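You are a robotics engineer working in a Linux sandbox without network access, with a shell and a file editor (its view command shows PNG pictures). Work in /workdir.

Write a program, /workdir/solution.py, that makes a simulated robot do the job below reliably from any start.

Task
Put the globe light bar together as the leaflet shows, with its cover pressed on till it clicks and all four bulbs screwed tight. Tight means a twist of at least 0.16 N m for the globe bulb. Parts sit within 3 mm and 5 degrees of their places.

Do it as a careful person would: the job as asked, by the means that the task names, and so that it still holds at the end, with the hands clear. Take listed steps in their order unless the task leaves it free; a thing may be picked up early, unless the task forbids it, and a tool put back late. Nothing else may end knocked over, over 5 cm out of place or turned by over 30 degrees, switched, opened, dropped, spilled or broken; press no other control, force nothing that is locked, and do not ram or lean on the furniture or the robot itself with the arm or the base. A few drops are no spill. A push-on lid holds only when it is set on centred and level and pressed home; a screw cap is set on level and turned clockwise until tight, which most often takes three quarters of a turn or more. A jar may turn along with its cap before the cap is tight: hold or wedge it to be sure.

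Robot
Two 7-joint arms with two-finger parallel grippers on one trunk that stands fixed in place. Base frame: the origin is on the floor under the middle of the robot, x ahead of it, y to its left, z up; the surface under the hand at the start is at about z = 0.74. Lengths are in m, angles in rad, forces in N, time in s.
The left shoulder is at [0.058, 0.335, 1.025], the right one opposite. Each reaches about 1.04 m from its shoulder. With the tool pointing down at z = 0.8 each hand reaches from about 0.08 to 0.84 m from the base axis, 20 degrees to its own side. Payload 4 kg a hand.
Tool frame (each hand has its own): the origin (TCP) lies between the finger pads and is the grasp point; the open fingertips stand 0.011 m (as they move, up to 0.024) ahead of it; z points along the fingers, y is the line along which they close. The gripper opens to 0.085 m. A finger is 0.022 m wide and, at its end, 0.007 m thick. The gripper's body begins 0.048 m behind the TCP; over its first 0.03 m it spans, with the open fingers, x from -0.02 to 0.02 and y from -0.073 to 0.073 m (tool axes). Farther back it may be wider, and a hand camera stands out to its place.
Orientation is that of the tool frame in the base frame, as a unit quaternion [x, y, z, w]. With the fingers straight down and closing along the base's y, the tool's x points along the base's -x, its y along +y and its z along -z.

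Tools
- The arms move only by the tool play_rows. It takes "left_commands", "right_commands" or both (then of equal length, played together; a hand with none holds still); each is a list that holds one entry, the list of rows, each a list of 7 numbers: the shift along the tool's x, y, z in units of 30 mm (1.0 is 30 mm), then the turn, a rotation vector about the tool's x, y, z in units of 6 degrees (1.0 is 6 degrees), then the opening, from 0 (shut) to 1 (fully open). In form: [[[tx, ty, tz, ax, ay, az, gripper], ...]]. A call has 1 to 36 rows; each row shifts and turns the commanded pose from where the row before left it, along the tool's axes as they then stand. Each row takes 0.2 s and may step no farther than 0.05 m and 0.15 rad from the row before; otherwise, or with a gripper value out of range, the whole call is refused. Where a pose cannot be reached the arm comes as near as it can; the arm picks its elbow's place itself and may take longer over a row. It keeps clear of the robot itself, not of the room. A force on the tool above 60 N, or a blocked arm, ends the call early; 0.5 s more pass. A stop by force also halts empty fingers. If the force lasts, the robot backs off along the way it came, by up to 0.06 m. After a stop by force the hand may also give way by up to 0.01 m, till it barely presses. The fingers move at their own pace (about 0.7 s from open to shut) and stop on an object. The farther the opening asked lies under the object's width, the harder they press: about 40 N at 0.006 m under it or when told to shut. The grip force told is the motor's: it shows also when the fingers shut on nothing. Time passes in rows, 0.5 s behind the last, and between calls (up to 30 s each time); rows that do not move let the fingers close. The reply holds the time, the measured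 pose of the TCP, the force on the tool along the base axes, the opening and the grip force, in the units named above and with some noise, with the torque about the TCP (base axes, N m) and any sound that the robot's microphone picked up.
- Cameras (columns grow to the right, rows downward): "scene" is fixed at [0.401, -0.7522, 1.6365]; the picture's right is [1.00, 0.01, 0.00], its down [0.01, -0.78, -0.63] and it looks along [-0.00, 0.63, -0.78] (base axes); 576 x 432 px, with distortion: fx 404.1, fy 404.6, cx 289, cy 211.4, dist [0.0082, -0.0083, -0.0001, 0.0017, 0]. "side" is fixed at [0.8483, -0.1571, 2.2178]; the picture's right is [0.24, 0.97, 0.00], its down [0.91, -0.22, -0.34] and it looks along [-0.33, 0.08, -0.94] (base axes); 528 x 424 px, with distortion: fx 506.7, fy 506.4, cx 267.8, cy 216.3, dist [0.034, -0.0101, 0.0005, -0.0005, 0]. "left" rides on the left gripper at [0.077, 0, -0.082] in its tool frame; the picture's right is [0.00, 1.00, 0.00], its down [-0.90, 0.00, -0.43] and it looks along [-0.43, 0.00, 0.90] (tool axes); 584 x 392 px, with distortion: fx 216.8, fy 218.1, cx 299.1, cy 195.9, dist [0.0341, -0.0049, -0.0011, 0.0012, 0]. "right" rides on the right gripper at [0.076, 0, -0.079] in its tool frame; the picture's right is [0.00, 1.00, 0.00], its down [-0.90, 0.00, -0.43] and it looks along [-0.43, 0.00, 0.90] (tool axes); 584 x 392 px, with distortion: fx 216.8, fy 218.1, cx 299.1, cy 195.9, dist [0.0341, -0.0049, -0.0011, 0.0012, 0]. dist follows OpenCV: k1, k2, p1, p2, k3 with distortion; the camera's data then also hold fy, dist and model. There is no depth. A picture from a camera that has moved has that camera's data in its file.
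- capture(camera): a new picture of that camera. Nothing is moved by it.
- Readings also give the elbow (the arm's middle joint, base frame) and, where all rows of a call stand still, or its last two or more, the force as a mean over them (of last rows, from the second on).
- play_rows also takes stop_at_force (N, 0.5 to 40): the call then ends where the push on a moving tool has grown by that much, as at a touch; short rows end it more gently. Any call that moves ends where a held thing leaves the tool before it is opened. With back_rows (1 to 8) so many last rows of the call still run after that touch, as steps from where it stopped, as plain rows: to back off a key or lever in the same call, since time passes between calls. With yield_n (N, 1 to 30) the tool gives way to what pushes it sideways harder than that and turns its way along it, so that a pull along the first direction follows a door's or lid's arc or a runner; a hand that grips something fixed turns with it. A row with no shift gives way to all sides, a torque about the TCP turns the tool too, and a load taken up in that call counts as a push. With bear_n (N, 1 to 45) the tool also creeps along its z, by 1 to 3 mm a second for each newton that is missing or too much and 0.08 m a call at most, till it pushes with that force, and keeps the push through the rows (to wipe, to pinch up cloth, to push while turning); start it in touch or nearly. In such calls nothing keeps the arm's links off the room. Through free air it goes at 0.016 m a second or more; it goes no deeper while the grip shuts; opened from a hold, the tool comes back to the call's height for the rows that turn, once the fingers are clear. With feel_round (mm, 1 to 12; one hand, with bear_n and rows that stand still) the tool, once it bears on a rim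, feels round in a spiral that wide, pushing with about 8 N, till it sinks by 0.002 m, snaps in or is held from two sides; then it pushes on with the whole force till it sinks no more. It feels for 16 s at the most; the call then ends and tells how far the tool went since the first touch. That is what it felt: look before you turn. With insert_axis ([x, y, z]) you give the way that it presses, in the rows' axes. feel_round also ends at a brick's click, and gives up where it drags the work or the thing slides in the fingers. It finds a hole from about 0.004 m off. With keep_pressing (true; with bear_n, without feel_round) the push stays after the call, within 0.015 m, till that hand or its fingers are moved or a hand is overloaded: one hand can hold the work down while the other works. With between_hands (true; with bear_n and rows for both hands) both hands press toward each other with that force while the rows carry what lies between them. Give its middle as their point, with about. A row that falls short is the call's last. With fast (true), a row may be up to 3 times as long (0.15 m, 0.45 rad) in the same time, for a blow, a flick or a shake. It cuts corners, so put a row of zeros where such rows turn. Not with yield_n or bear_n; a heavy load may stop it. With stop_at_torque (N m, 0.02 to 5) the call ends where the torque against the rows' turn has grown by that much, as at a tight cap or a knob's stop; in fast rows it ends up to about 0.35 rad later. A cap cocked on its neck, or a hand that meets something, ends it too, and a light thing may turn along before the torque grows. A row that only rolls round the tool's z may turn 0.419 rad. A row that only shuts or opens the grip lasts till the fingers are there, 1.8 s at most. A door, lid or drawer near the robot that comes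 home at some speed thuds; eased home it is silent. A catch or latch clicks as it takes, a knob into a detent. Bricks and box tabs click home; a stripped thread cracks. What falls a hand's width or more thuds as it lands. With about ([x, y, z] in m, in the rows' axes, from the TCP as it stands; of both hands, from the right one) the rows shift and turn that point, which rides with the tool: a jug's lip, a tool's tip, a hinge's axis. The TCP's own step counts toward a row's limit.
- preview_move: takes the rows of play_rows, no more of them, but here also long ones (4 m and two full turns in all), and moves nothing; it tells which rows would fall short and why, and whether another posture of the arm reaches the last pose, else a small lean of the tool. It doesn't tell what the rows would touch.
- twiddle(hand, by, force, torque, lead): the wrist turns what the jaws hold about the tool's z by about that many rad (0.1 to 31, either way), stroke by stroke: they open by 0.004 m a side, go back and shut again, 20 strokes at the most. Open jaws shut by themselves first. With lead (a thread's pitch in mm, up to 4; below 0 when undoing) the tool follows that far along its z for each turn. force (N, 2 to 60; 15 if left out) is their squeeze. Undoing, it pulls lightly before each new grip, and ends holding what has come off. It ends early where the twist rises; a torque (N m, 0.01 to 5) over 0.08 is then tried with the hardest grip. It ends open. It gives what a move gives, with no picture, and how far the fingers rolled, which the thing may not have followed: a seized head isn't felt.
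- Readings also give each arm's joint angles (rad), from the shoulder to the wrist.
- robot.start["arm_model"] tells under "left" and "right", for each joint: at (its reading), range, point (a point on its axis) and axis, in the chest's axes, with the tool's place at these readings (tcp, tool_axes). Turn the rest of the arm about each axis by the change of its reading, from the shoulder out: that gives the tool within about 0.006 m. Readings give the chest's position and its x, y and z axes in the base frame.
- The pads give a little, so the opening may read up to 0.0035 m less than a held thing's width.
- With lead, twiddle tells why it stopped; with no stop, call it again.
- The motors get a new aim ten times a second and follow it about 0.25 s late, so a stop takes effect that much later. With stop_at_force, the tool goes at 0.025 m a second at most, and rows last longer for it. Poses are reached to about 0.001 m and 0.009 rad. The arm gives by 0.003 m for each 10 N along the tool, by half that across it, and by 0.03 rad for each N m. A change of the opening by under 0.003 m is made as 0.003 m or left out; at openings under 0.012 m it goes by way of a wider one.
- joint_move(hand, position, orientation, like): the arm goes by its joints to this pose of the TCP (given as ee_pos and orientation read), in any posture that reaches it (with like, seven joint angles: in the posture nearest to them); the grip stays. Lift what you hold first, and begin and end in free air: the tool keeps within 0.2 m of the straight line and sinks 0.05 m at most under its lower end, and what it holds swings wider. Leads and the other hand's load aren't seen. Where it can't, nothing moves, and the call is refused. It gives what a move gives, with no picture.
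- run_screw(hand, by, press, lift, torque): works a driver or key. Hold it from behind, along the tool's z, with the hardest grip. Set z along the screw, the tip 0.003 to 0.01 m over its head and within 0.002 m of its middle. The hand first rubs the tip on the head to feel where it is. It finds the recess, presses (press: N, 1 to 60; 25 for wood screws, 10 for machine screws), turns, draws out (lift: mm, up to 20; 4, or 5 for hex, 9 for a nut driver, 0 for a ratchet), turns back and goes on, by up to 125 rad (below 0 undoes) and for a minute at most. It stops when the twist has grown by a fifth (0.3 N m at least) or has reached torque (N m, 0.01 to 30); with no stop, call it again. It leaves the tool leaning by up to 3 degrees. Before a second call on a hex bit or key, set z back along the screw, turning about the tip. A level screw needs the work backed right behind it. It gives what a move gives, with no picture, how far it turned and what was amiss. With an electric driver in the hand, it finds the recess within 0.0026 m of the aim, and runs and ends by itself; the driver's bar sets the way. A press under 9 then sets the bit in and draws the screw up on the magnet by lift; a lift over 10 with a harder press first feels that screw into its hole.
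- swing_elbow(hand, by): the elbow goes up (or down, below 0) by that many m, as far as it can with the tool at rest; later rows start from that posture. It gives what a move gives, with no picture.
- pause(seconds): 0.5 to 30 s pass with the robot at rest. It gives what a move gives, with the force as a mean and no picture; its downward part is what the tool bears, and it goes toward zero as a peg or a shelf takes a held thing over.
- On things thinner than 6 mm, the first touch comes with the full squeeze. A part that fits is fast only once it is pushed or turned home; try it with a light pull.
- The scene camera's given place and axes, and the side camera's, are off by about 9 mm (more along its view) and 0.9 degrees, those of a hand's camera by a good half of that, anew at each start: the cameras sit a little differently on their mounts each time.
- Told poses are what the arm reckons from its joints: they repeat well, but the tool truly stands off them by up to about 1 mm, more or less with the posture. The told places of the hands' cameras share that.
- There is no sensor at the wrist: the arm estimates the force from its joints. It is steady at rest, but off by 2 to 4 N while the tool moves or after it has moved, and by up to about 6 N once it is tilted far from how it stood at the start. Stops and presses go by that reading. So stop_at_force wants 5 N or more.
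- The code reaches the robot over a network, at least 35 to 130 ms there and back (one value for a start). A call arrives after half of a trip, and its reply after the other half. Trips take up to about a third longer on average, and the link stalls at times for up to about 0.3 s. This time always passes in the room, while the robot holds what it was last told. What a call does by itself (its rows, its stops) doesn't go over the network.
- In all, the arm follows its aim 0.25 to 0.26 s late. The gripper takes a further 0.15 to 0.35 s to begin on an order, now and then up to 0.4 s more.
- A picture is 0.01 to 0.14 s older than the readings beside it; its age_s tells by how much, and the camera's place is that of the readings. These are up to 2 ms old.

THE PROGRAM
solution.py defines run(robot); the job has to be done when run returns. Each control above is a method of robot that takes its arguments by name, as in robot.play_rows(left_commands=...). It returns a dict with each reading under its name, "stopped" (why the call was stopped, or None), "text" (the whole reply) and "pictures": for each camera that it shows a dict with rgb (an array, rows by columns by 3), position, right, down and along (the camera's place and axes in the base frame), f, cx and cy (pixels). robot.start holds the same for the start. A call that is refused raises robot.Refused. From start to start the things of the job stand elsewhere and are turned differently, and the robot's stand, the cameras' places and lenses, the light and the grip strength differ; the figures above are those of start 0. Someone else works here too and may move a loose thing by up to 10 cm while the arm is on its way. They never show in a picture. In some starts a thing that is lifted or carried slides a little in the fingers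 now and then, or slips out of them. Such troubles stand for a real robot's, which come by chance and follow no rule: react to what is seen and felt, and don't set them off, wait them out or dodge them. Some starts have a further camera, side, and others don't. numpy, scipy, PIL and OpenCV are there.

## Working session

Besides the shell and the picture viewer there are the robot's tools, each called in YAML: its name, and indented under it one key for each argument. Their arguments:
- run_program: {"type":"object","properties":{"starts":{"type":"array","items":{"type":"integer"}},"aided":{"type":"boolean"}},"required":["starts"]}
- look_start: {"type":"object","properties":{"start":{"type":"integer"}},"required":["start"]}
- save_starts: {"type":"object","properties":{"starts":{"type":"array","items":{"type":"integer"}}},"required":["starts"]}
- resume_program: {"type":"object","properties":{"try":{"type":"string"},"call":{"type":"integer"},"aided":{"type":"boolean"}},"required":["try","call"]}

Start 0 reads:
time: 0.0
left_ee_pos: [0.4894, 0.2367, 1.0524]
left_orientation: [0.0, 1.0, 0.0, 0.0]
left_wrist_force: [0.0, 0.0, 0.0]
left_ft_torque: [0.0, 0.0, 0.0]
left_finger_gap: 0.0853
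left_grip_force: 0.1
left_joint angles: [-0.321, 0.428, -0.815, 1.435, 0.311, 1.412, 2.644]
left_elbow: [0.219, 0.3909, 1.4099]
right_ee_pos: [0.4396, -0.1347, 1.0828]
right_orientation: [0.0, 1.0, 0.0, 0.0]
right_wrist_force: [0.0, 0.0, 0.0]
right_ft_torque: [0.0, 0.0, 0.0]
right_finger_gap: 0.0853
right_grip_force: 0.1
right_joint angles: [0.054, 0.335, -0.604, 1.396, 0.188, 1.468, 2.491]
right_elbow: [0.1951, -0.3289, 1.4232]
chest position: [0.0001, 0.0001, 1.0248]
chest axes: [[1.0, -0.0002, 0.0], [0.0002, 1.0, 0.0], [0.0, 0.0, 1.0]]
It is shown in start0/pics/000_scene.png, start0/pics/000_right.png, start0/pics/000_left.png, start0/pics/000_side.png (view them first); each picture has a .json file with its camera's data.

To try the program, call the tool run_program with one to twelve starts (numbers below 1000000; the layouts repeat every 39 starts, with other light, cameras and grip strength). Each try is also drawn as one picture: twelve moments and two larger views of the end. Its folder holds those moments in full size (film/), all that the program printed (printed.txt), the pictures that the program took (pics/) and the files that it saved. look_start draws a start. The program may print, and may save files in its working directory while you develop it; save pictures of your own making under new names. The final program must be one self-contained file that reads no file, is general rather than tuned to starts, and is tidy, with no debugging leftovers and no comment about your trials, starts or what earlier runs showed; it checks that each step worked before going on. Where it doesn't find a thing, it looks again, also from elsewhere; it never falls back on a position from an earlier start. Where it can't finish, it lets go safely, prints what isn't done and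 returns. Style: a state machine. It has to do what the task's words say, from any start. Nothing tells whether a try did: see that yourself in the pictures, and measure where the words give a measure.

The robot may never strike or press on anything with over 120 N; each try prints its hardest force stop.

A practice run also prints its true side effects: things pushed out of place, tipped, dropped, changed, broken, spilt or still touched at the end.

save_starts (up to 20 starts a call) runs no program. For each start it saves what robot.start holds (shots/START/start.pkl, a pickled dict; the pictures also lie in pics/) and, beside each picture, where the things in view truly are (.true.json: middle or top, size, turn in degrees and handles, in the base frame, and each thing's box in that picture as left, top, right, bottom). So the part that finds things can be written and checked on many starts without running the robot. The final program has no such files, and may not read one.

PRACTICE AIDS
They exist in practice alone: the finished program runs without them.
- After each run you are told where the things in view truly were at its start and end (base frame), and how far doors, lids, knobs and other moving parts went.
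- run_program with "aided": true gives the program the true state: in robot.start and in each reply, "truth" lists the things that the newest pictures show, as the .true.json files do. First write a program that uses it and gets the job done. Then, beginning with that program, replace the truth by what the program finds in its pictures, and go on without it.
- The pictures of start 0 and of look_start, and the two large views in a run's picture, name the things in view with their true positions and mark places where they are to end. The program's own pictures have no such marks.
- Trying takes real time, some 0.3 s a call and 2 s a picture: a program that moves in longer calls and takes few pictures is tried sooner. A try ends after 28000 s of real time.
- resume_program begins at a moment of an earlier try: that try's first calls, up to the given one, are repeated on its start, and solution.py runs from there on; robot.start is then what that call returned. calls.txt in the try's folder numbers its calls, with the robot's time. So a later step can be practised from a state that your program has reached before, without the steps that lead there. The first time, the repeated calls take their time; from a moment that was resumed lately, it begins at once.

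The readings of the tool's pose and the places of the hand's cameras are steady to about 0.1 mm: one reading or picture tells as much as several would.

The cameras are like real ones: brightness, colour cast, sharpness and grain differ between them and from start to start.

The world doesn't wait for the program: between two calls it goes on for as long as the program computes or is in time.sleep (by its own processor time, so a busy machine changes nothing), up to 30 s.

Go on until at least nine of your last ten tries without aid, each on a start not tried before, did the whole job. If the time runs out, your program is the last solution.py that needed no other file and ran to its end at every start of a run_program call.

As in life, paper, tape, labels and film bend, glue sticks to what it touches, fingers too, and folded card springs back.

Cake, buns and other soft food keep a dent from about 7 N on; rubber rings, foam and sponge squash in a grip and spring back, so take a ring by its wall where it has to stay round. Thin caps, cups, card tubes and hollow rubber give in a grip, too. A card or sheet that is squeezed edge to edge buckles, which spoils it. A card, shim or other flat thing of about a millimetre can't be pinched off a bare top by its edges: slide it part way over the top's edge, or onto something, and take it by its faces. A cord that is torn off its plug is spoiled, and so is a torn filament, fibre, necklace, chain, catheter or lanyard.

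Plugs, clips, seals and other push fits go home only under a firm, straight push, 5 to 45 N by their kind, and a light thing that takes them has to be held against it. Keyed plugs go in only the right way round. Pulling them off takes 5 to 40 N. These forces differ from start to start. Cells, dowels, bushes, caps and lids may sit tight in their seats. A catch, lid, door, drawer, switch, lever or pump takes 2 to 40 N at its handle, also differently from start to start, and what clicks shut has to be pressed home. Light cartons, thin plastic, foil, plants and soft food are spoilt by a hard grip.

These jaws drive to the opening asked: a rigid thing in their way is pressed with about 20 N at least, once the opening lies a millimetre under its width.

```bash
cd /workdir; ls -laR . | head -60; cat start0/pics/*.json | head -150
```

```text
.:
total 16
drwxr-xr-x  4 agent agent 4096 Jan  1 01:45 .
drwxr-xr-x 22 root  root  4096 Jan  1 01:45 ..
drwxr-xr-x  2 agent agent 4096 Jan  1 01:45 pics
drwxr-xr-x  3 agent agent 4096 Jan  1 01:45 start0

./pics:
total 8
drwxr-xr-x 2 agent agent 4096 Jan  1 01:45 .
drwxr-xr-x 4 agent agent 4096 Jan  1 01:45 ..

./start0:
total 12
drwxr-xr-x 3 agent agent 4096 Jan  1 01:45 .
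drwxr-xr-x 4 agent agent 4096 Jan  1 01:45 ..
drwxr-xr-x 2 agent agent 4096 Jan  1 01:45 pics

./start0/pics:
total 1324
drwxr-xr-x 2 agent agent   4096 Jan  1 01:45 .
drwxr-xr-x 3 agent agent   4096 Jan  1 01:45 ..
-rw-r--r-- 1 agent agent    276 Jan  1  1970 000_left.json
-rw-r--r-- 1 agent agent 315077 Jan  1  1970 000_left.png
-rw-r--r-- 1 agent agent    277 Jan  1  1970 000_right.json
-rw-r--r-- 1 agent agent 323428 Jan  1  1970 000_right.png
-rw-r--r-- 1 agent agent    272 Jan  1  1970 000_scene.json
-rw-r--r-- 1 agent agent 356872 Jan  1  1970 000_scene.png
-rw-r--r-- 1 agent agent    274 Jan  1  1970 000_side.json
-rw-r--r-- 1 agent agent 330248 Jan  1  1970 000_side.png
{"position": [0.4126, 0.2368, 1.1344], "right": [-0.0002, 1.0, -0.0006], "down": [0.9026, 0.0005, 0.4304], "along": [0.4304, -0.0005, -0.9026], "f": 216.8, "cx": 299.1, "cy": 195.9, "fy": 218.1, "dist": [0.0341, -0.0049, -0.0011, 0.0012, 0], "model": "radial", "age_s": 0.029}{"position": [0.3649, -0.1328, 1.1615], "right": [0.0006, 1.0, -0.0001], "down": [0.9027, -0.0005, 0.4302], "along": [0.4302, -0.0004, -0.9027], "f": 216.8, "cx": 299.1, "cy": 195.9, "fy": 218.1, "dist": [0.0341, -0.0049, -0.0011, 0.0012, 0], "model": "radial", "age_s": 0.029}{"position": [0.401, -0.7522, 1.6365], "right": [1.0, 0.0075, 0.0], "down": [0.0058, -0.7755, -0.6313], "along": [-0.0047, 0.6313, -0.7756], "f": 404.1, "cx": 289.0, "cy": 211.4, "fy": 404.6, "dist": [0.0082, -0.0083, -0.0001, 0.0017, 0], "model": "radial", "age_s": 0.06}{"position": [0.8483, -0.1571, 2.2178], "right": [0.2363, 0.9717, 0.0], "down": [0.9134, -0.2221, -0.3411], "along": [-0.3314, 0.0806, -0.94], "f": 506.7, "cx": 267.8, "cy": 216.3, "fy": 506.4, "dist": [0.034, -0.0101, 0.0005, -0.0005, 0], "model": "radial", "age_s": 0.039}
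```

View /workdir/start0/pics/000_scene.png

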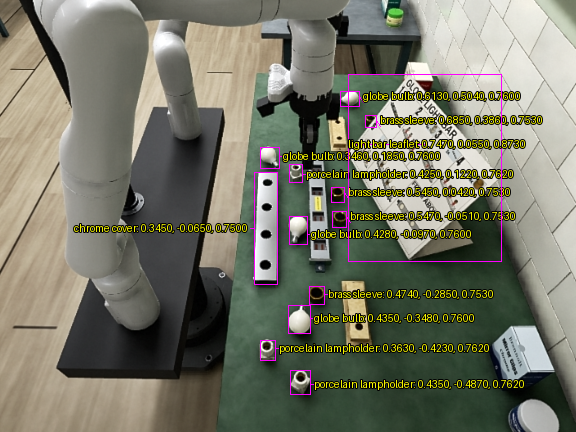

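View /workdir/start0/pics/000_right.png

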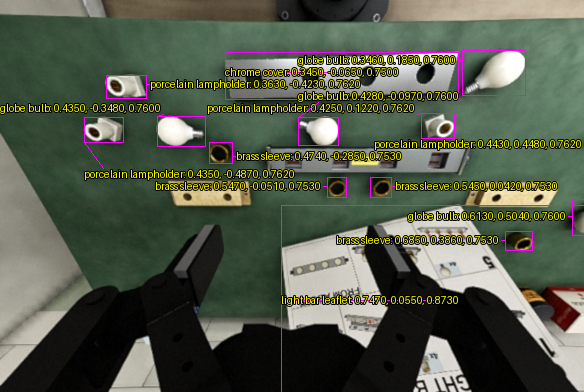

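View /workdir/start0/pics/000_left.png

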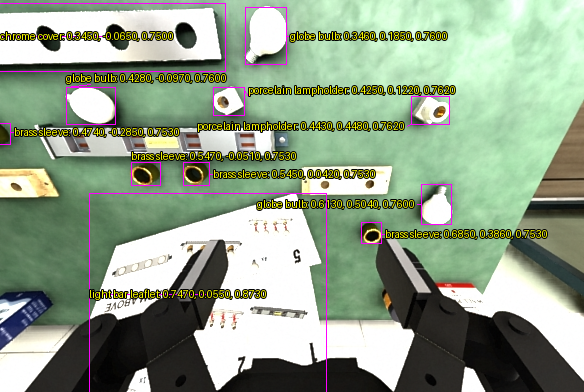

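View /workdir/start0/pics/000_side.png

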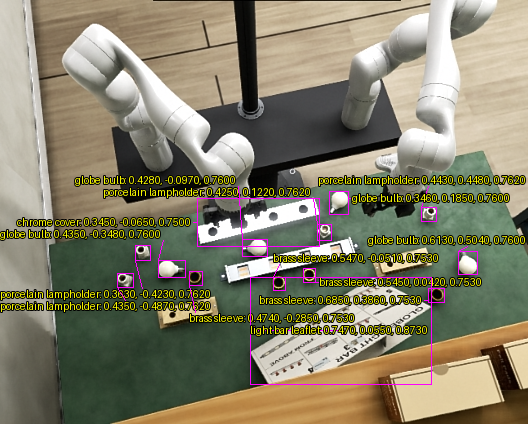

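save_starts:
  starts: [0,1,2,3,4,5,6,7,8,9,10,11,12,13,14,15,16,17,18,19]

```text
shots/0: start.pkl, pics/000_scene.true.json, pics/000_right.true.json, pics/000_left.true.json, pics/000_side.true.json
shots/1: start.pkl, pics/000_scene.true.json, pics/000_right.true.json, pics/000_left.true.json, pics/000_side.true.json
shots/2: start.pkl, pics/000_scene.true.json, pics/000_right.true.json, pics/000_left.true.json, pics/000_side.true.json
shots/3: start.pkl, pics/000_scene.true.json, pics/000_right.true.json, pics/000_left.true.json, pics/000_side.true.json
shots/4: start.pkl, pics/000_scene.true.json, pics/000_right.true.json, pics/000_left.true.json, pics/000_side.true.json
shots/5: start.pkl, pics/000_scene.true.json, pics/000_right.true.json, pics/000_left.true.json, pics/000_side.true.json
shots/6: start.pkl, pics/000_scene.true.json, pics/000_right.true.json, pics/000_left.true.json, pics/000_side.true.json
shots/7: start.pkl, pics/000_scene.true.json, pics/000_right.true.json, pics/000_left.true.json, pics/000_side.true.json
shots/8: start.pkl, pics/000_scene.true.json, pics/000_right.true.json, pics/000_left.true.json, pics/000_side.true.json
shots/9: start.pkl, pics/000_scene.true.json, pics/000_right.true.json, pics/000_left.true.json, pics/000_side.true.json
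shots/10: start.pkl, pics/000_scene.true.json, pics/000_right.true.json, pics/000_left.true.json, pics/000_side.true.json
shots/11: start.pkl, pics/000_scene.true.json, pics/000_right.true.json, pics/000_left.true.json, pics/000_side.true.json
shots/12: start.pkl, pics/000_scene.true.json, pics/000_right.true.json, pics/000_left.true.json, pics/000_side.true.json
shots/13: start.pkl, pics/000_scene.true.json, pics/000_right.true.json, pics/000_left.true.json, pics/000_side.true.json
shots/14: start.pkl, pics/000_scene.true.json, pics/000_right.true.json, pics/000_left.true.json, pics/000_side.true.json
shots/15: start.pkl, pics/000_scene.true.json, pics/000_right.true.json, pics/000_left.true.json, pics/000_side.true.json
shots/16: start.pkl, pics/000_scene.true.json, pics/000_right.true.json, pics/000_left.true.json, pics/000_side.true.json
shots/17: start.pkl, pics/000_scene.true.json, pics/000_right.true.json, pics/000_left.true.json, pics/000_side.true.json
shots/18: start.pkl, pics/000_scene.true.json, pics/000_right.true.json, pics/000_left.true.json, pics/000_side.true.json
shots/19: start.pkl, pics/000_scene.true.json, pics/000_right.true.json, pics/000_left.true.json, pics/000_side.true.json
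```

```bash
cd /workdir; ls -R shots | head -40; cat shots/0/pics/*scene*.true.json; nproc; free -g; python3 -c "import cv2, scipy, numpy; print(cv2.__version__, scipy.__version__, numpy.__version__)"; python3 --version; pip list 2>/dev/null
```

```text
shots:
0
1
10
11
12
13
14
15
16
17
18
19
2
3
4
5
6
7
8
9

shots/0:
pics
start.pkl

shots/0/pics:
000_left.json
000_left.png
000_left.true.json
000_right.json
000_right.png
000_right.true.json
000_scene.json
000_scene.png
000_scene.true.json
000_side.json
000_side.png
000_side.true.json

{"time_s": 0.0, "things": [{"name": "porcelain lampholder", "centre": [0.443, 0.448, 0.762], "size": [0.032, 0.032, 0.044], "yaw": 153.0, "tilt": 0, "foot_top_z": [0.74, 0.784]}, {"name": "brass sleeve", "centre": [0.545, 0.042, 0.753], "size": [0.036, 0.036, 0.026], "yaw": 93.0, "tilt": 0, "foot_top_z": [0.74, 0.766], "box": [331, 187, 344, 202]}, {"name": "porcelain lampholder", "centre": [0.425, 0.122, 0.762], "size": [0.032, 0.032, 0.044], "yaw": 24.0, "tilt": 0, "foot_top_z": [0.74, 0.784], "box": [289, 164, 302, 182]}, {"name": "brass sleeve", "centre": [0.685, 0.386, 0.753], "size": [0.036, 0.036, 0.026], "yaw": -73.0, "tilt": 0, "foot_top_z": [0.74, 0.766], "box": [365, 115, 376, 127]}, {"name": "porcelain lampholder", "centre": [0.363, -0.423, 0.762], "size": [0.032, 0.032, 0.044], "yaw": -175.0, "tilt": 0, "foot_top_z": [0.74, 0.784], "box": [260, 340, 275, 360]}, {"name": "brass sleeve", "centre": [0.547, -0.051, 0.753], "size": [0.036, 0.036, 0.026], "yaw": 144.0, "tilt": 0, "foot_top_z": [0.74, 0.766], "box": [332, 211, 346, 227]}, {"name": "porcelain lampholder", "centre": [0.435, -0.487, 0.762], "size": [0.032, 0.032, 0.044], "yaw": 61.0, "tilt": 0, "foot_top_z": [0.74, 0.784], "box": [290, 370, 310, 394]}, {"name": "brass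 sleeve", "centre": [0.474, -0.285, 0.753], "size": [0.036, 0.036, 0.026], "yaw": 102.0, "tilt": 0, "foot_top_z": [0.74, 0.766], "box": [309, 286, 324, 304]}, {"name": "chrome cover", "centre": [0.345, -0.065, 0.75], "size": [0.372, 0.056, 0.021], "yaw": -88.0, "tilt": 0, "foot_top_z": [0.74, 0.761], "box": [254, 172, 277, 284]}, {"name": "globe bulb", "centre": [0.346, 0.185, 0.76], "size": [0.05, 0.05, 0.077], "yaw": -49.0, "tilt": 69, "foot_top_z": [0.723, 0.797], "box": [260, 147, 279, 168]}, {"name": "globe bulb", "centre": [0.613, 0.504, 0.76], "size": [0.05, 0.05, 0.077], "yaw": 168.0, "tilt": 69, "foot_top_z": [0.723, 0.797], "box": [340, 91, 359, 106]}, {"name": "globe bulb", "centre": [0.428, -0.097, 0.76], "size": [0.05, 0.05, 0.077], "yaw": -103.0, "tilt": 69, "foot_top_z": [0.723, 0.797], "box": [289, 216, 307, 244]}, {"name": "globe bulb", "centre": [0.435, -0.348, 0.76], "size": [0.05, 0.05, 0.077], "yaw": 81.0, "tilt": 69, "foot_top_z": [0.723, 0.797], "box": [288, 305, 310, 333]}, {"name": "light bar leaflet", "centre": [0.747, 0.055, 0.873], "size": [0.42, 0.193, 0.265], "yaw": -73.0, "tilt": 0, "foot_top_z": [0.74, 1.005], "box": [348, 74, 501, 261]}]}2
               total        used        free      shared  buff/cache   available
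Mem:               3           0           3           0           0           3
Swap:              0           0           0
4.12.0 1.16.1 2.3.5
Python 3.13.15
```

save_starts:
  starts: [20,21,22,23,24,25,26,27,28,29,30,31,32,33,34,35,36,37,38]

```text
shots/20: start.pkl, pics/000_scene.true.json, pics/000_right.true.json, pics/000_left.true.json, pics/000_side.true.json
shots/21: start.pkl, pics/000_scene.true.json, pics/000_right.true.json, pics/000_left.true.json, pics/000_side.true.json
shots/22: start.pkl, pics/000_scene.true.json, pics/000_right.true.json, pics/000_left.true.json, pics/000_side.true.json
shots/23: start.pkl, pics/000_scene.true.json, pics/000_right.true.json, pics/000_left.true.json, pics/000_side.true.json
shots/24: start.pkl, pics/000_scene.true.json, pics/000_right.true.json, pics/000_left.true.json, pics/000_side.true.json
shots/25: start.pkl, pics/000_scene.true.json, pics/000_right.true.json, pics/000_left.true.json, pics/000_side.true.json
shots/26: start.pkl, pics/000_scene.true.json, pics/000_right.true.json, pics/000_left.true.json, pics/000_side.true.json
shots/27: start.pkl, pics/000_scene.true.json, pics/000_right.true.json, pics/000_left.true.json, pics/000_side.true.json
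shots/28: start.pkl, pics/000_scene.true.json, pics/000_right.true.json, pics/000_left.true.json, pics/000_side.true.json
shots/29: start.pkl, pics/000_scene.true.json, pics/000_right.true.json, pics/000_left.true.json, pics/000_side.true.json
shots/30: start.pkl, pics/000_scene.true.json, pics/000_right.true.json, pics/000_left.true.json, pics/000_side.true.json
shots/31: start.pkl, pics/000_scene.true.json, pics/000_right.true.json, pics/000_left.true.json, pics/000_side.true.json
shots/32: start.pkl, pics/000_scene.true.json, pics/000_right.true.json, pics/000_left.true.json, pics/000_side.true.json
shots/33: start.pkl, pics/000_scene.true.json, pics/000_right.true.json, pics/000_left.true.json, pics/000_side.true.json
shots/34: start.pkl, pics/000_scene.true.json, pics/000_right.true.json, pics/000_left.true.json, pics/000_side.true.json
shots/35: start.pkl, pics/000_scene.true.json, pics/000_right.true.json, pics/000_left.true.json, pics/000_side.true.json
shots/36: start.pkl, pics/000_scene.true.json, pics/000_right.true.json, pics/000_left.true.json, pics/000_side.true.json
shots/37: start.pkl, pics/000_scene.true.json, pics/000_right.true.json, pics/000_left.true.json, pics/000_side.true.json
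shots/38: start.pkl, pics/000_scene.true.json, pics/000_right.true.json, pics/000_left.true.json, pics/000_side.true.json
```

```bash
cd /workdir; mkdir -p v; cat > mont.py <<'E'
import sys, cv2, numpy as np
def mont(files, cols, out, scale=1.0, labels=None):
    ims=[]
    for i,f in enumerate(files):
        im=cv2.imread(f) if isinstance(f,str) else f
        if im is None: im=np.zeros((100,100,3),np.uint8)
        if scale!=1: im=cv2.resize(im,None,fx=scale,fy=scale,interpolation=cv2.INTER_CUBIC if scale>1 else cv2.INTER_AREA)
        im=im.copy()
        t=labels[i] if labels else (f[-28:] if isinstance(f,str) else str(i))
        cv2.putText(im,t,(3,14),cv2.FONT_HERSHEY_SIMPLEX,0.45,(0,0,255),1)
        ims.append(im)
    h=max(i.shape[0] for i in ims); w=max(i.shape[1] for i in ims)
    rows=(len(ims)+cols-1)//cols
    M=np.zeros((rows*h,cols*w,3),np.uint8)
    for k,im in enumerate(ims):
        r,c=divmod(k,cols); M[r*h:r*h+im.shape[0],c*w:c*w+im.shape[1]]=im
    cv2.imwrite(out,M)
if __name__=='__main__':
    mont(sys.argv[4:],int(sys.argv[2]),sys.argv[1],float(sys.argv[3]))
E
python3 mont.py v/a.png 3 1 shots/{0,1,2,3,4,5,6,7,8}/pics/000_scene.png; python3 mont.py v/b.png 3 1 shots/{0,1,2,3,4,5,6,7,8}/pics/000_right.png
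```

```text
(no output)
```

View /workdir/v/a.png

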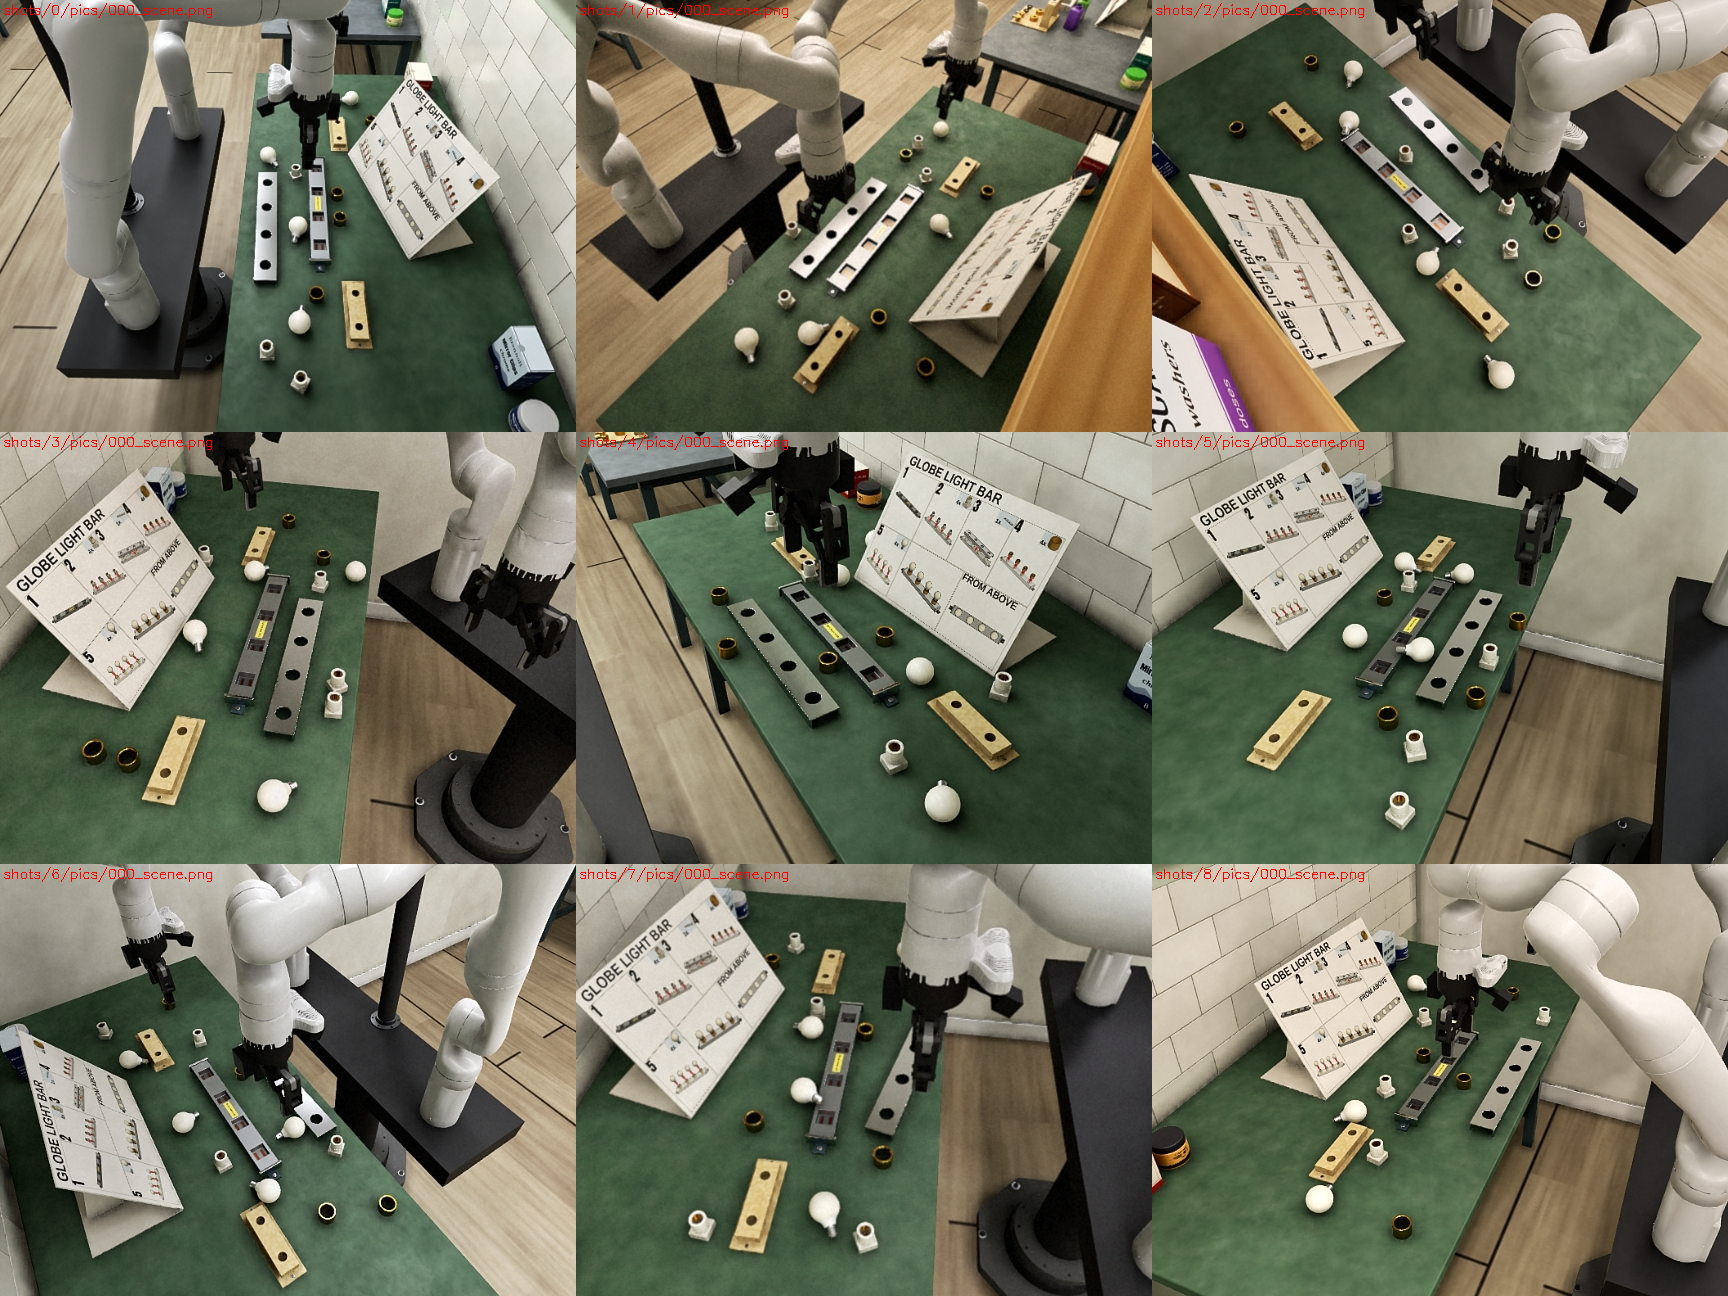

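View /workdir/v/b.png

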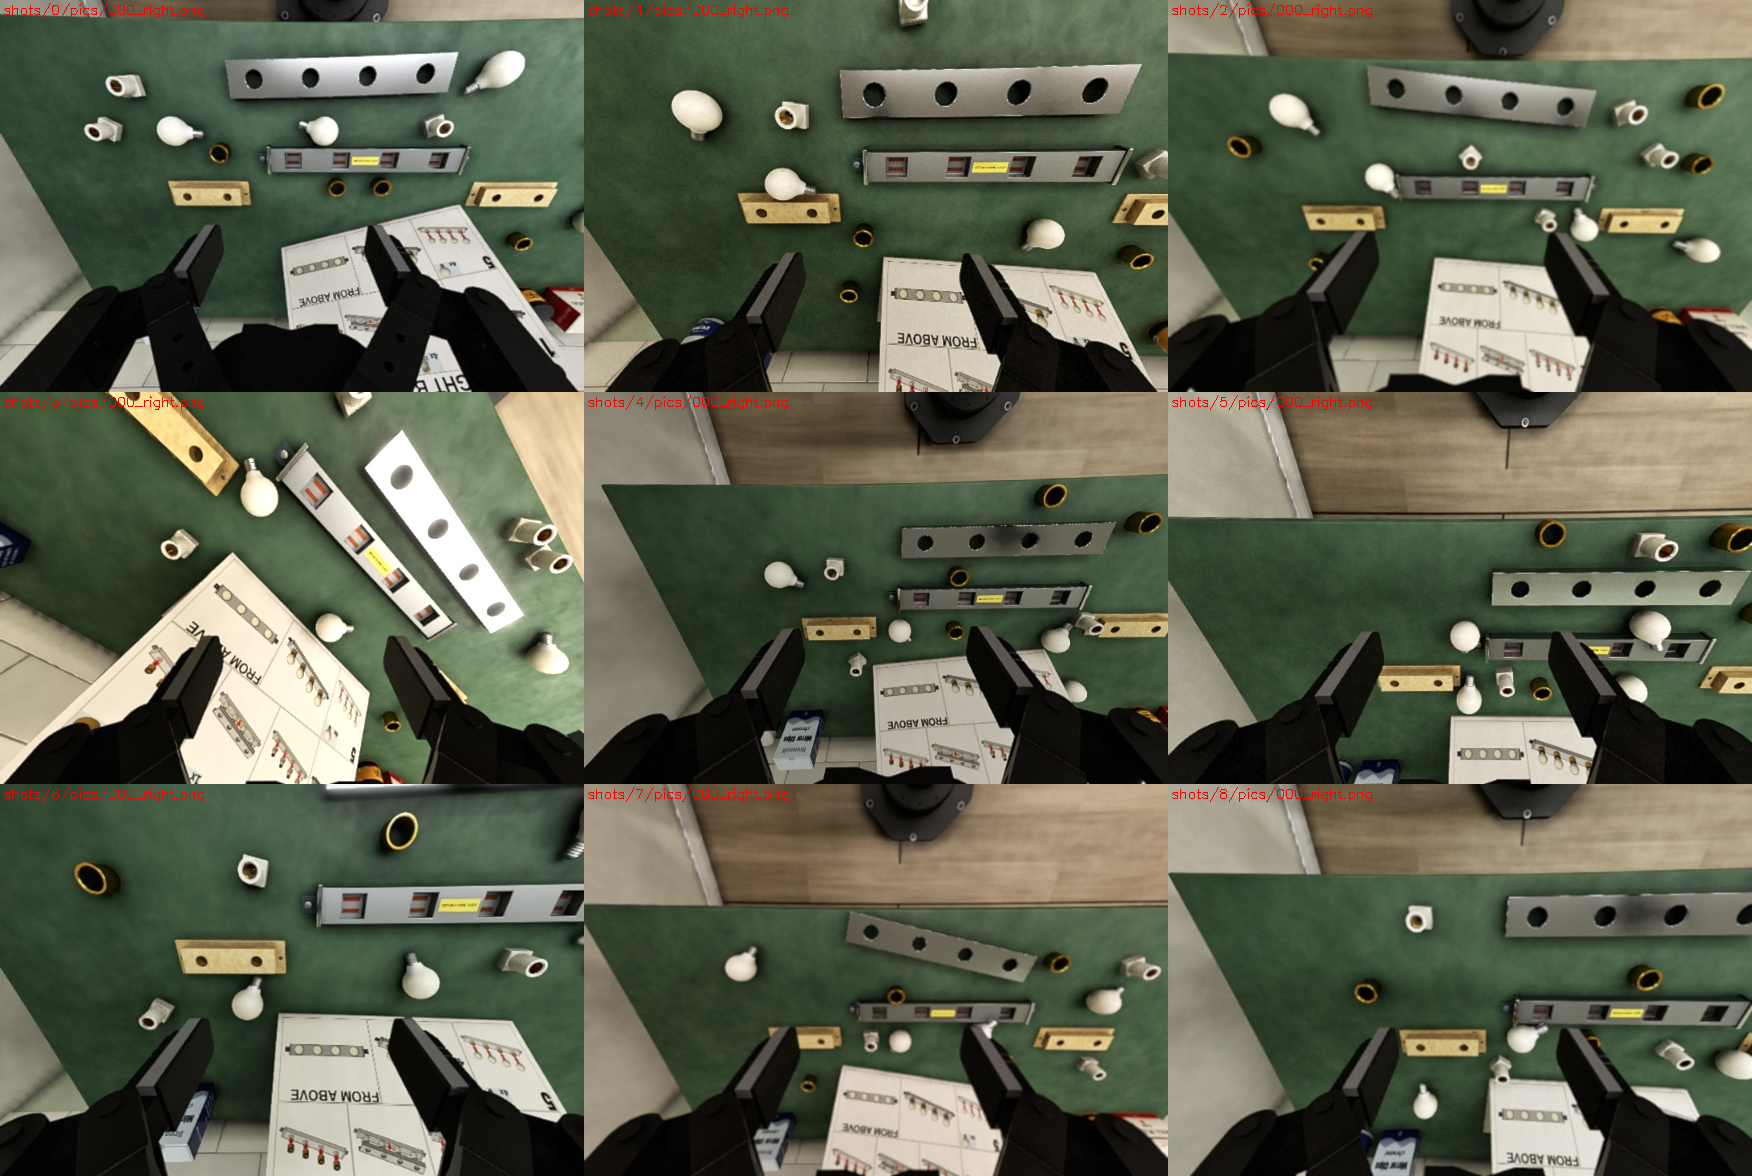

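```bash
cd /workdir; cat > tab.py <<'E'
import json,glob,pickle,numpy as np
def things(s):
    T={}
    for f in glob.glob(f'shots/{s}/pics/*.true.json'):
        for t in json.load(open(f))['things']:
            T[(t['name'],tuple(t['centre']))]=t
    return list(T.values())
if __name__=='__main__':
  for s in range(39):
    st=pickle.load(open(f'shots/{s}/start.pkl','rb'))
    print('==',s,st['left_ee_pos'],st['left_orientation'],st['right_ee_pos'],st['right_orientation'],st['chest position'],list(st['pictures']), st['pictures']['left']['f'])
    T=things(s)
    for n in sorted(set(t['name'] for t in T)):
        L=[t for t in T if t['name']==n]
        print('  ',n[:9],set(tuple(t['size']) for t in L),' '.join(f"({t['centre'][0]:.3f},{t['centre'][1]:.3f},{t['centre'][2]:.3f} {t['yaw']:.0f}/{t['tilt']})" for t in L))
E
python3 tab.py | head -90; cat shots/0/pics/000_right.true.json | tail -c 600
```

```text
== 0 [0.4894, 0.2367, 1.0524] [0.0, 1.0, 0.0, 0.0] [0.4396, -0.1347, 1.0828] [0.0, 1.0, 0.0, 0.0] [0.0001, 0.0001, 1.0248] ['scene', 'right', 'left', 'side'] 216.8
   brass sle {(0.036, 0.036, 0.026)} (0.545,0.042,0.753 93/0) (0.685,0.386,0.753 -73/0) (0.547,-0.051,0.753 144/0) (0.474,-0.285,0.753 102/0)
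   chrome co {(0.372, 0.056, 0.021)} (0.345,-0.065,0.750 -88/0)
   globe bul {(0.05, 0.05, 0.077)} (0.346,0.185,0.760 -49/69) (0.613,0.504,0.760 168/69) (0.428,-0.097,0.760 -103/69) (0.435,-0.348,0.760 81/69)
   light bar {(0.42, 0.193, 0.265)} (0.747,0.055,0.873 -73/0)
   porcelain {(0.032, 0.032, 0.044)} (0.443,0.448,0.762 153/0) (0.425,0.122,0.762 24/0) (0.363,-0.423,0.762 -175/0) (0.435,-0.487,0.762 61/0)
== 1 [0.552, 0.2976, 0.9913] [0.0, 1.0, 0.0, 0.0] [0.5179, -0.1631, 1.001] [-0.001, 1.0, 0.002, 0.0] [0.0001, 0.0001, 1.0248] ['scene', 'right', 'left', 'side'] 216.8
   brass sle {(0.036, 0.036, 0.026)} (0.439,0.297,0.753 -90/0) (0.713,0.301,0.753 88/0) (0.810,-0.233,0.753 51/0) (0.668,-0.199,0.753 -13/0)
   chrome co {(0.372, 0.056, 0.021)} (0.437,-0.033,0.750 90/0)
   globe bul {(0.05, 0.05, 0.077)} (0.468,0.471,0.760 118/69) (0.667,0.112,0.760 -16/69) (0.569,-0.308,0.760 73/69) (0.471,-0.418,0.760 -36/69)
   light bar {(0.42, 0.193, 0.265)} (0.840,0.040,0.873 -95/0)
   porcelain {(0.032, 0.032, 0.044)} (0.538,0.249,0.762 47/0) (0.446,0.359,0.762 121/0) (0.465,-0.288,0.762 -98/0) (0.345,-0.129,0.762 99/0)
== 2 [0.507, 0.1945, 1.022] [0.0, 1.0, 0.0, 0.0] [0.4327, -0.157, 1.0851] [0.0, 1.0, 0.0, 0.0] [-0.0001, -0.0, 1.0246] ['scene', 'right', 'left', 'side'] 216.8
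   brass sle {(0.036, 0.036, 0.026)} (0.373,0.237,0.753 -55/0) (0.487,0.280,0.753 -39/0) (0.461,-0.563,0.753 -161/0) (0.735,-0.505,0.753 -103/0)
   chrome co {(0.372, 0.056, 0.021)} (0.374,-0.130,0.750 -95/0)
   globe bul {(0.05, 0.05, 0.077)} (0.617,0.095,0.760 -158/69) (0.679,0.354,0.760 -96/69) (0.408,-0.446,0.760 33/69) (0.523,-0.315,0.768 -82/101)
   light bar {(0.42, 0.193, 0.265)} (0.848,-0.031,0.873 -96/0)
   porcelain {(0.032, 0.032, 0.044)} (0.472,0.200,0.762 -42/0) (0.398,0.121,0.762 -153/0) (0.610,0.017,0.762 158/0) (0.476,-0.147,0.762 -136/0)
== 3 [0.375, -0.03, 0.9869] [0.0, 1.0, 0.001, 0.0] [0.4871, -0.5732, 1.0117] [0.0, 1.0, 0.0, 0.0] [0.0, 0.0001, 1.0248] ['scene', 'right', 'left', 'side'] 216.8
   brass sle {(0.036, 0.036, 0.026)} (0.921,-0.359,0.753 123/0) (0.878,-0.311,0.753 165/0) (0.245,-0.592,0.753 115/0) (0.219,-0.784,0.753 -160/0)
   chrome co {(0.372, 0.056, 0.021)} (0.507,-0.339,0.750 45/0)
   globe bul {(0.05, 0.05, 0.077)} (0.648,-0.509,0.760 -160/69) (0.702,-0.113,0.760 -175/69) (0.219,-0.501,0.760 -117/69) (0.416,-0.634,0.760 108/69)
   light bar {(0.42, 0.193, 0.265)} (0.734,-0.626,0.873 -141/0)
   porcelain {(0.032, 0.032, 0.044)} (0.479,-0.243,0.762 82/0) (0.520,-0.202,0.762 -131/0) (0.497,-0.759,0.762 -47/0) (0.317,-0.511,0.762 123/0)
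== 4 [0.5329, 0.1067, 1.0214] [0.001, 1.0, 0.0, 0.001] [0.4388, -0.3209, 1.0829] [0.001, 1.0, 0.001, 0.001] [-0.0001, -0.0, 1.0249] ['scene', 'right', 'left', 'side'] 216.8
   brass sle {(0.036, 0.036, 0.026)} (0.443,0.139,0.753 -55/0) (0.394,-0.036,0.753 23/0) (0.538,-0.171,0.753 4/0) (0.672,-0.160,0.753 152/0)
   chrome co {(0.372, 0.056, 0.021)} (0.468,-0.100,0.750 -90/0)
   globe bul {(0.05, 0.05, 0.077)} (0.686,0.072,0.760 4/69) (0.868,0.158,0.760 5/69) (0.673,-0.281,0.760 30/69) (0.533,-0.515,0.760 49/69)
   light bar {(0.42, 0.193, 0.265)} (0.857,-0.132,0.873 -83/0)
   porcelain {(0.032, 0.032, 0.044)} (0.651,0.119,0.762 79/0) (0.678,0.386,0.762 161/0) (0.516,-0.418,0.762 -95/0) (0.765,-0.390,0.762 35/0)
== 5 [0.4156, 0.1966, 1.0819] [0.0, 1.0, 0.0, 0.001] [0.4942, -0.2264, 0.9907] [0.0, 1.0, 0.0, 0.0] [-0.0001, 0.0, 1.0247] ['scene', 'right', 'left', 'side'] 216.8
   brass sle {(0.036, 0.036, 0.026)} (0.493,0.145,0.753 -71/0) (0.619,0.250,0.753 -80/0) (0.483,-0.108,0.753 -42/0) (0.792,-0.078,0.753 -137/0)
   chrome co {(0.372, 0.056, 0.021)} (0.568,0.000,0.750 -90/0)
   globe bul {(0.05, 0.05, 0.077)} (0.645,0.079,0.766 125/95) (0.782,0.074,0.760 -64/69) (0.796,-0.222,0.760 175/69) (0.665,-0.230,0.760 -66/69)
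   porcelain {(0.032, 0.032, 0.044)} (0.549,0.293,0.762 -54/0) (0.522,0.405,0.762 -103/0) (0.503,0.036,0.762 90/0) (0.764,-0.152,0.762 7/0)
== 6 [0.4762, 0.2608, 1.0392] [0.0, 1.0, 0.0, -0.001] [0.517, -0.1672, 1.0036] [0.0, 1.0, 0.0, 0.0] [-0.0, -0.0001, 1.0248] ['scene', 'right', 'left', 'side'] 216.8
   brass sle {(0.036, 0.036, 0.026)} (0.445,0.392,0.753 98/0) (0.331,0.447,0.753 -178/0) (0.457,-0.432,0.753 -141/0) (0.405,-0.047,0.753 -15/0)
   chrome co {(0.372, 0.056, 0.021)} (0.333,0.048,0.750 -89/0)
   globe bul {(0.05, 0.05, 0.077)} (0.527,0.276,0.760 -122/69) (0.400,0.181,0.760 116/69) (0.591,0.019,0.760 -158/69) (0.631,-0.248,0.760 85/69)
   light bar {(0.42, 0.193, 0.265)} (0.778,0.002,0.873 -92/0)
   porcelain {(0.032, 0.032, 0.044)} (0.571,0.167,0.762 -2/0) (0.334,0.276,0.762 128/0) (0.445,-0.227,0.762 -14/0) (0.665,-0.413,0.762 -126/0)
== 7 [0.4723, 0.2686, 1.0818] [0.0, 1.0, 0.0, 0.0] [0.4386, -0.1377, 1.091] [-0.001, 1.0, 0.0, 0.0] [0.0001, -0.0001, 1.0249] ['scene', 'right', 'left', 'side'] 216.8
   brass sle {(0.036, 0.036, 0.026)} (0.772,0.167,0.753 -164/0) (0.519,0.213,0.753 -130/0) (0.595,-0.107,0.753 176/0) (0.866,-0.334,0.753 111/0)
   chrome co {(0.372, 0.056, 0.021)} (0.490,-0.020,0.750 -103/0)
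   globe bul {(0.05, 0.05, 0.077)} (0.681,0.094,0.766 51/95) (0.598,0.340,0.760 118/69) (0.725,-0.098,0.760 -20/69) (0.518,-0.409,0.760 144/69)
   porcelain {(0.032, 0.032, 0.044)} (0.798,0.385,0.762 85/0) (0.531,0.368,0.762 27/0) (0.823,-0.412,0.762 156/0) (0.714,-0.163,0.762 -83/0)
== 8 [0.5167, 0.2568, 1.0028] [0.0, 1.0, 0.0, 0.0] [0.4981, -0.2166, 1.0052] [0.0, 1.0, 0.0, 0.0] [0.0, 0.0001, 1.0248] ['scene', 'right', 'left', 'side'] 216.8
   brass sle {(0.036, 0.036, 0.026)} (0.516,0.507,0.753 -130/0) (0.573,0.062,0.753 -4/0) (0.705,0.002,0.753 70/0) (0.597,-0.397,0.753 -3/0)
   chrome co {(0.372, 0.056, 0.021)} (0.475,0.019,0.750 -90/0)
   globe bul {(0.05, 0.05, 0.077)} (0.755,0.280,0.760 36/69) (0.682,0.506,0.760 21/69) (0.867,-0.323,0.760 -172/69) (0.683,-0.115,0.766 -44/93)
   porcelain {(0.032, 0.032, 0.044)} (0.728,0.162,0.762 -28/0) (0.644,0.362,0.762 -9/0) (0.476,-0.295,0.762 88/0) (0.777,-0.159,0.762 -37/0)
== 9 [0.5168, 0.1692, 1.0019] [0.0, 1.0, 0.0, 0.001] [0.4395, -0.1372, 1.0623] [0.001, 1.0, 0.0, 0.001] [0.0, 0.0, 1.0249] ['scene', 'right', 'left', 'side'] 216.8
   brass sle {(0.036, 0.036, 0.026)} (0.377,0.362,0.753 -37/0) (0.428,0.293,0.753 -39/0) (0.482,-0.100,0.753 -24/0) (0.380,-0.230,0.753 -155/0)
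   chrome co {(0.372, 0.056, 0.021)} (0.394,0.064,0.750 -93/0)
   globe bul {(0.05, 0.05, 0.077)} (0.630,0.014,0.760 112/69) (0.615,0.508,0.760 112/69) (0.606,-0.197,0.760 113/69) (0.485,-0.269,0.760 178/69)
   light bar {(0.42, 0.193, 0.265)} (0.797,0.101,0.873 -91/0)
   porcelain {(0.032, 0.032, 0.044)} (0.478,0.464,0.762 -151/0) (0.518,0.301,0.762 59/0) (0.430,-0.339,0.762 63/0) (0.520,-0.424,0.762 -26/0)
== 10 [0.45, 0.0936, 1.0503] [0.0, 1.0, 0.0, 0.0] [0.5132, -0.3611, 1.0142] [0.0, 1.0, 0.0, 0.001] [-0.0, 0.0002, 1.0247] ['scene', 'right', 'left', 'side'] 216.8
   brass sle {(0.036, 0.036, 0.026)} (0.652,-0.096,0.753 88/0) (0.439,0.173,0.753 -161/0) (0.653,-0.283,0.753 157/0) (0.669,-0.576,0.753 162/0)
   chrome co {(0.372, 0.056, 0.021)} (0.478,-0.142,0.750 -74/0)
   globe bul {(0.05, 0.05, 0.077)} (0.615,0.129,0.760 56/69) (0.536,0.265,0.760 131/69) (0.477,-0.419,0.760 -12/69) (0.772,-0.413,0.760 -81/69)
   porcelain {(0.032, 0.032, 0.044)} (0.711,0.344,0.762 63/0) (0.857,0.150,0.762 34/0) (0.579,-0.511,0.762 1/0) (0.480,-0.481,0.762 87/0)
== 11 [0.459, 0.2911, 1.033] [0.0, 1.0, -0.001, 0.0] [0.434, -0.1521, 1.0552] [0.0, 1.0, 0.0, 0.0] [-0.0002, -0.0001, 1.0248] ['scene', 'right', 'left', 'side'] 216.8
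   brass sle {(0.036, 0.036, 0.026)} (0.539,0.200,0.753 -17/0) (0.587,0.044,0.753 -105/0) (0.526,-0.300,0.753 -114/0) (0.730,-0.167,0.753 -66/0)
   chrome co {(0.372, 0.056, 0.021)} (0.521,-0.026,0.750 -90/0)
   globe bul {(0.05, 0.05, 0.077)} (0.760,0.191,0.760 107/69) (0.857,0.426,0.760 56/69) (0.787,-0.374,0.760 -57/69) (0.699,-0.028,0.760 -179/69)
   porcelain {(0.032, 0.032, 0.044)} (0.541,0.382,0.762 -75/0) (0.708,0.068,0.762 81/0) (0.448,-0.114,0.762 168/0) (0.589,-0.237,0.762 -10/0)
== 12 [0.5277, 0.3382, 1.0057] [0.0, 1.0, 0.0, 0.0] [0.4436, -0.1201, 1.0693] [0.0, 1.0, 0.001, 0.0] [0.0, -0.0, 1.0248] ['scene', 'right', 'left', 'side'] 216.8
   brass sle {(0.036, 0.036, 0.026)} (0.591,0.175,0.753 28/0) (0.723,0.114,0.753 -28/0) (0.814,-0.102,0.753 -27/0) (0.468,-0.127,0.753 -107/0)
   chrome co {(0.372, 0.056, 0.021)} (0.518,0.100,0.750 -90/0)
   globe bul {(0.05, 0.05, 0.077)} (0.550,0.509,0.760 106/69) (0.618,0.365,0.760 5/69) (0.595,-0.350,0.760 -35/69) (0.704,-0.136,0.767 75/99)
   porcelain {(0.032, 0.032, 0.044)} (0.456,0.118,0.762 -64/0) (0.552,0.378,0.762 -17/0) (0.622,-0.180,0.762 92/0) (0.565,-0.203,0.762 -68/0)
== 13 [0.5306, 0.3968, 1.0412] [0.0, 1.0, 0.0, 0.0] [0.453, -0.0792, 1.0379] [0.0, 1.0, 0.001, 0.0] [-0.0001, 0.0001, 1.0246] ['scene', 'right', 'left', 'side'] 216.8
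   brass sle {(0.036, 0.036, 0.026)} (0.336,0.380,0.753 102/0) (0.718,0.418,0.753 -148/0) (0.363,-0.163,0.753 50/0) (0.471,-0.450,0.753 -166/0)
   chrome co {(0.372, 0.056, 0.021)} (0.371,0.102,0.750 -89/0)
   globe bul {(0.05, 0.05, 0.077)} (0.389,0.495,0.760 64/69) (0.583,0.205,0.760 9/69) (0.623,-0.304,0.760 77/69) (0.708,-0.363,0.760 33/69)
   light bar {(0.42, 0.193, 0.265)} (0.706,0.034,0.873 -90/0)
   porcelain {(0.032, 0.032, 0.044)} (0.462,0.293,0.762 103/0) (0.549,0.072,0.762 22/0) (0.339,-0.228,0.762 72/0) (0.561,-0.153,0.762 92/0)
   wire nut  {(0.068, 0.068, 0.056)} (0.877,0.476,0.768 -92/0)
   wire nut  {(0.077, 0.068, 0.016)} (0.877,0.476,0.792 -92/0)
== 14 [0.5177, 0.1644, 1.0005] [0.0, 1.0, 0.0, 0.001] [0.4507, -0.3037, 1.0578] [0.0, 1.0, 0.0, 0.0] [0.0001, -0.0001, 1.0248] ['scene', 'right', 'left', 'side'] 216.8
   brass sle {(0.036, 0.036, 0.026)} (0.597,0.218,0.753 124/0) (0.539,0.362,0.753 104/0) (0.816,-0.303,0.753 122/0) (0.442,-0.349,0.753 9/0)
   chrome co {(0.372, 0.056, 0.021)} (0.455,-0.078,0.750 -99/0)
   globe bul {(0.05, 0.05, 0.077)} (0.698,0.077,0.760 25/69) (0.627,0.402,0.760 -126/69) (0.711,-0.158,0.760 -32/69) (0.799,-0.375,0.760 92/69)
   porcelain {(0.032, 0.032, 0.044)} (0.721,-0.042,0.762 44/0) (0.509,0.234,0.762 85/0) (0.551,-0.329,0.762 109/0) (0.589,-0.395,0.762 -166/0)
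== 15 [0.479, 0.2568, 1.0592] [0.0, 1.0, 0.0, 0.0] [0.5138, -0.1776, 1.0044] [0.0, 1.0, 0.0, 0.0] [-0.0001, 0.0001, 1.0247] ['scene', 'right', 'left', 'side'] 216.8
   brass sle {(0.036, 0.036, 0.026)} (0.702,0.012,0.753 -97/0) (0.690,0.169,0.753 34/0) (0.568,-0.261,0.753 5/0) (0.460,-0.478,0.753 -70/0)
   chrome co {(0.372, 0.056, 0.021)} (0.389,-0.004,0.750 87/0)
   globe bul {(0.05, 0.05, 0.077)} (0.630,0.363,0.768 97/101) (0.506,0.250,0.760 -16/69) (0.462,-0.278,0.760 133/69) (0.389,-0.479,0.760 -97/69)
   light bar {(0.42, 0.193, 0.265)} (0.853,-0.063,0.873 -91/0)
: 168.0, "tilt": 69, "foot_top_z": [0.723, 0.797], "box": [572, 199, 603, 235]}, {"name": "globe bulb", "centre": [0.428, -0.097, 0.76], "size": [0.05, 0.05, 0.077], "yaw": -103.0, "tilt": 69, "foot_top_z": [0.723, 0.797], "box": [298, 117, 338, 145]}, {"name": "globe bulb", "centre": [0.435, -0.348, 0.76], "size": [0.05, 0.05, 0.077], "yaw": 81.0, "tilt": 69, "foot_top_z": [0.723, 0.797], "box": [157, 116, 205, 146]}, {"name": "light bar leaflet", "centre": [0.747, 0.055, 0.873], "size": [0.42, 0.193, 0.265], "yaw": -73.0, "tilt": 0, "foot_top_z": [0.74, 1.005], "box": [281, 205, 585, 401]}]}Traceback (most recent call last):
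  File "/workdir/tab.py", line 15, in <module>
    print('  ',n[:9],set(tuple(t['size']) for t in L),' '.join(f"({t['centre'][0]:.3f},{t['centre'][1]:.3f},{t['centre'][2]:.3f} {t['yaw']:.0f}/{t['tilt']})" for t in L))
    ~~~~~^^^^^^^^^^^^^^^^^^^^^^^^^^^^^^^^^^^^^^^^^^^^^^^^^^^^^^^^^^^^^^^^^^^^^^^^^^^^^^^^^^^^^^^^^^^^^^^^^^^^^^^^^^^^^^^^^^^^^^^^^^^^^^^^^^^^^^^^^^^^^^^^^^^^^^^^^^^^^^^^^
BrokenPipeError: [Errno 32] Broken pipe
```

look_start:
  start: 4

```text
time: 0.0
left_ee_pos: [0.5329, 0.1067, 1.0214]
left_orientation: [0.001, 1.0, 0.0, 0.001]
left_wrist_force: [0.0, 0.0, 0.0]
left_ft_torque: [0.0, 0.0, 0.0]
left_finger_gap: 0.0851
left_grip_force: 0.0
left_joint angles: [0.133, 0.597, -0.574, 1.206, 0.316, 1.424, 2.471]
left_elbow: [0.2929, 0.305, 1.375]
right_ee_pos: [0.4388, -0.3209, 1.0829]
right_orientation: [0.001, 1.0, 0.001, 0.001]
right_wrist_force: [0.0, 0.0, 0.0]
right_ft_torque: [0.0, 0.0, 0.0]
right_finger_gap: 0.0851
right_grip_force: 0.2
right_joint angles: [-0.904, 0.574, -1.557, 1.534, 0.574, 1.592, 2.505]
right_elbow: [0.189, -0.513, 1.3809]
chest position: [-0.0001, -0.0, 1.0249]
chest axes: [[1.0, -0.0002, 0.0], [0.0002, 1.0, 0.0], [0.0, 0.0, 1.0]]
pictures: runs/003_start4/pics/000_scene.png, runs/003_start4/pics/000_right.png, runs/003_start4/pics/000_left.png, runs/003_start4/pics/000_side.png
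```

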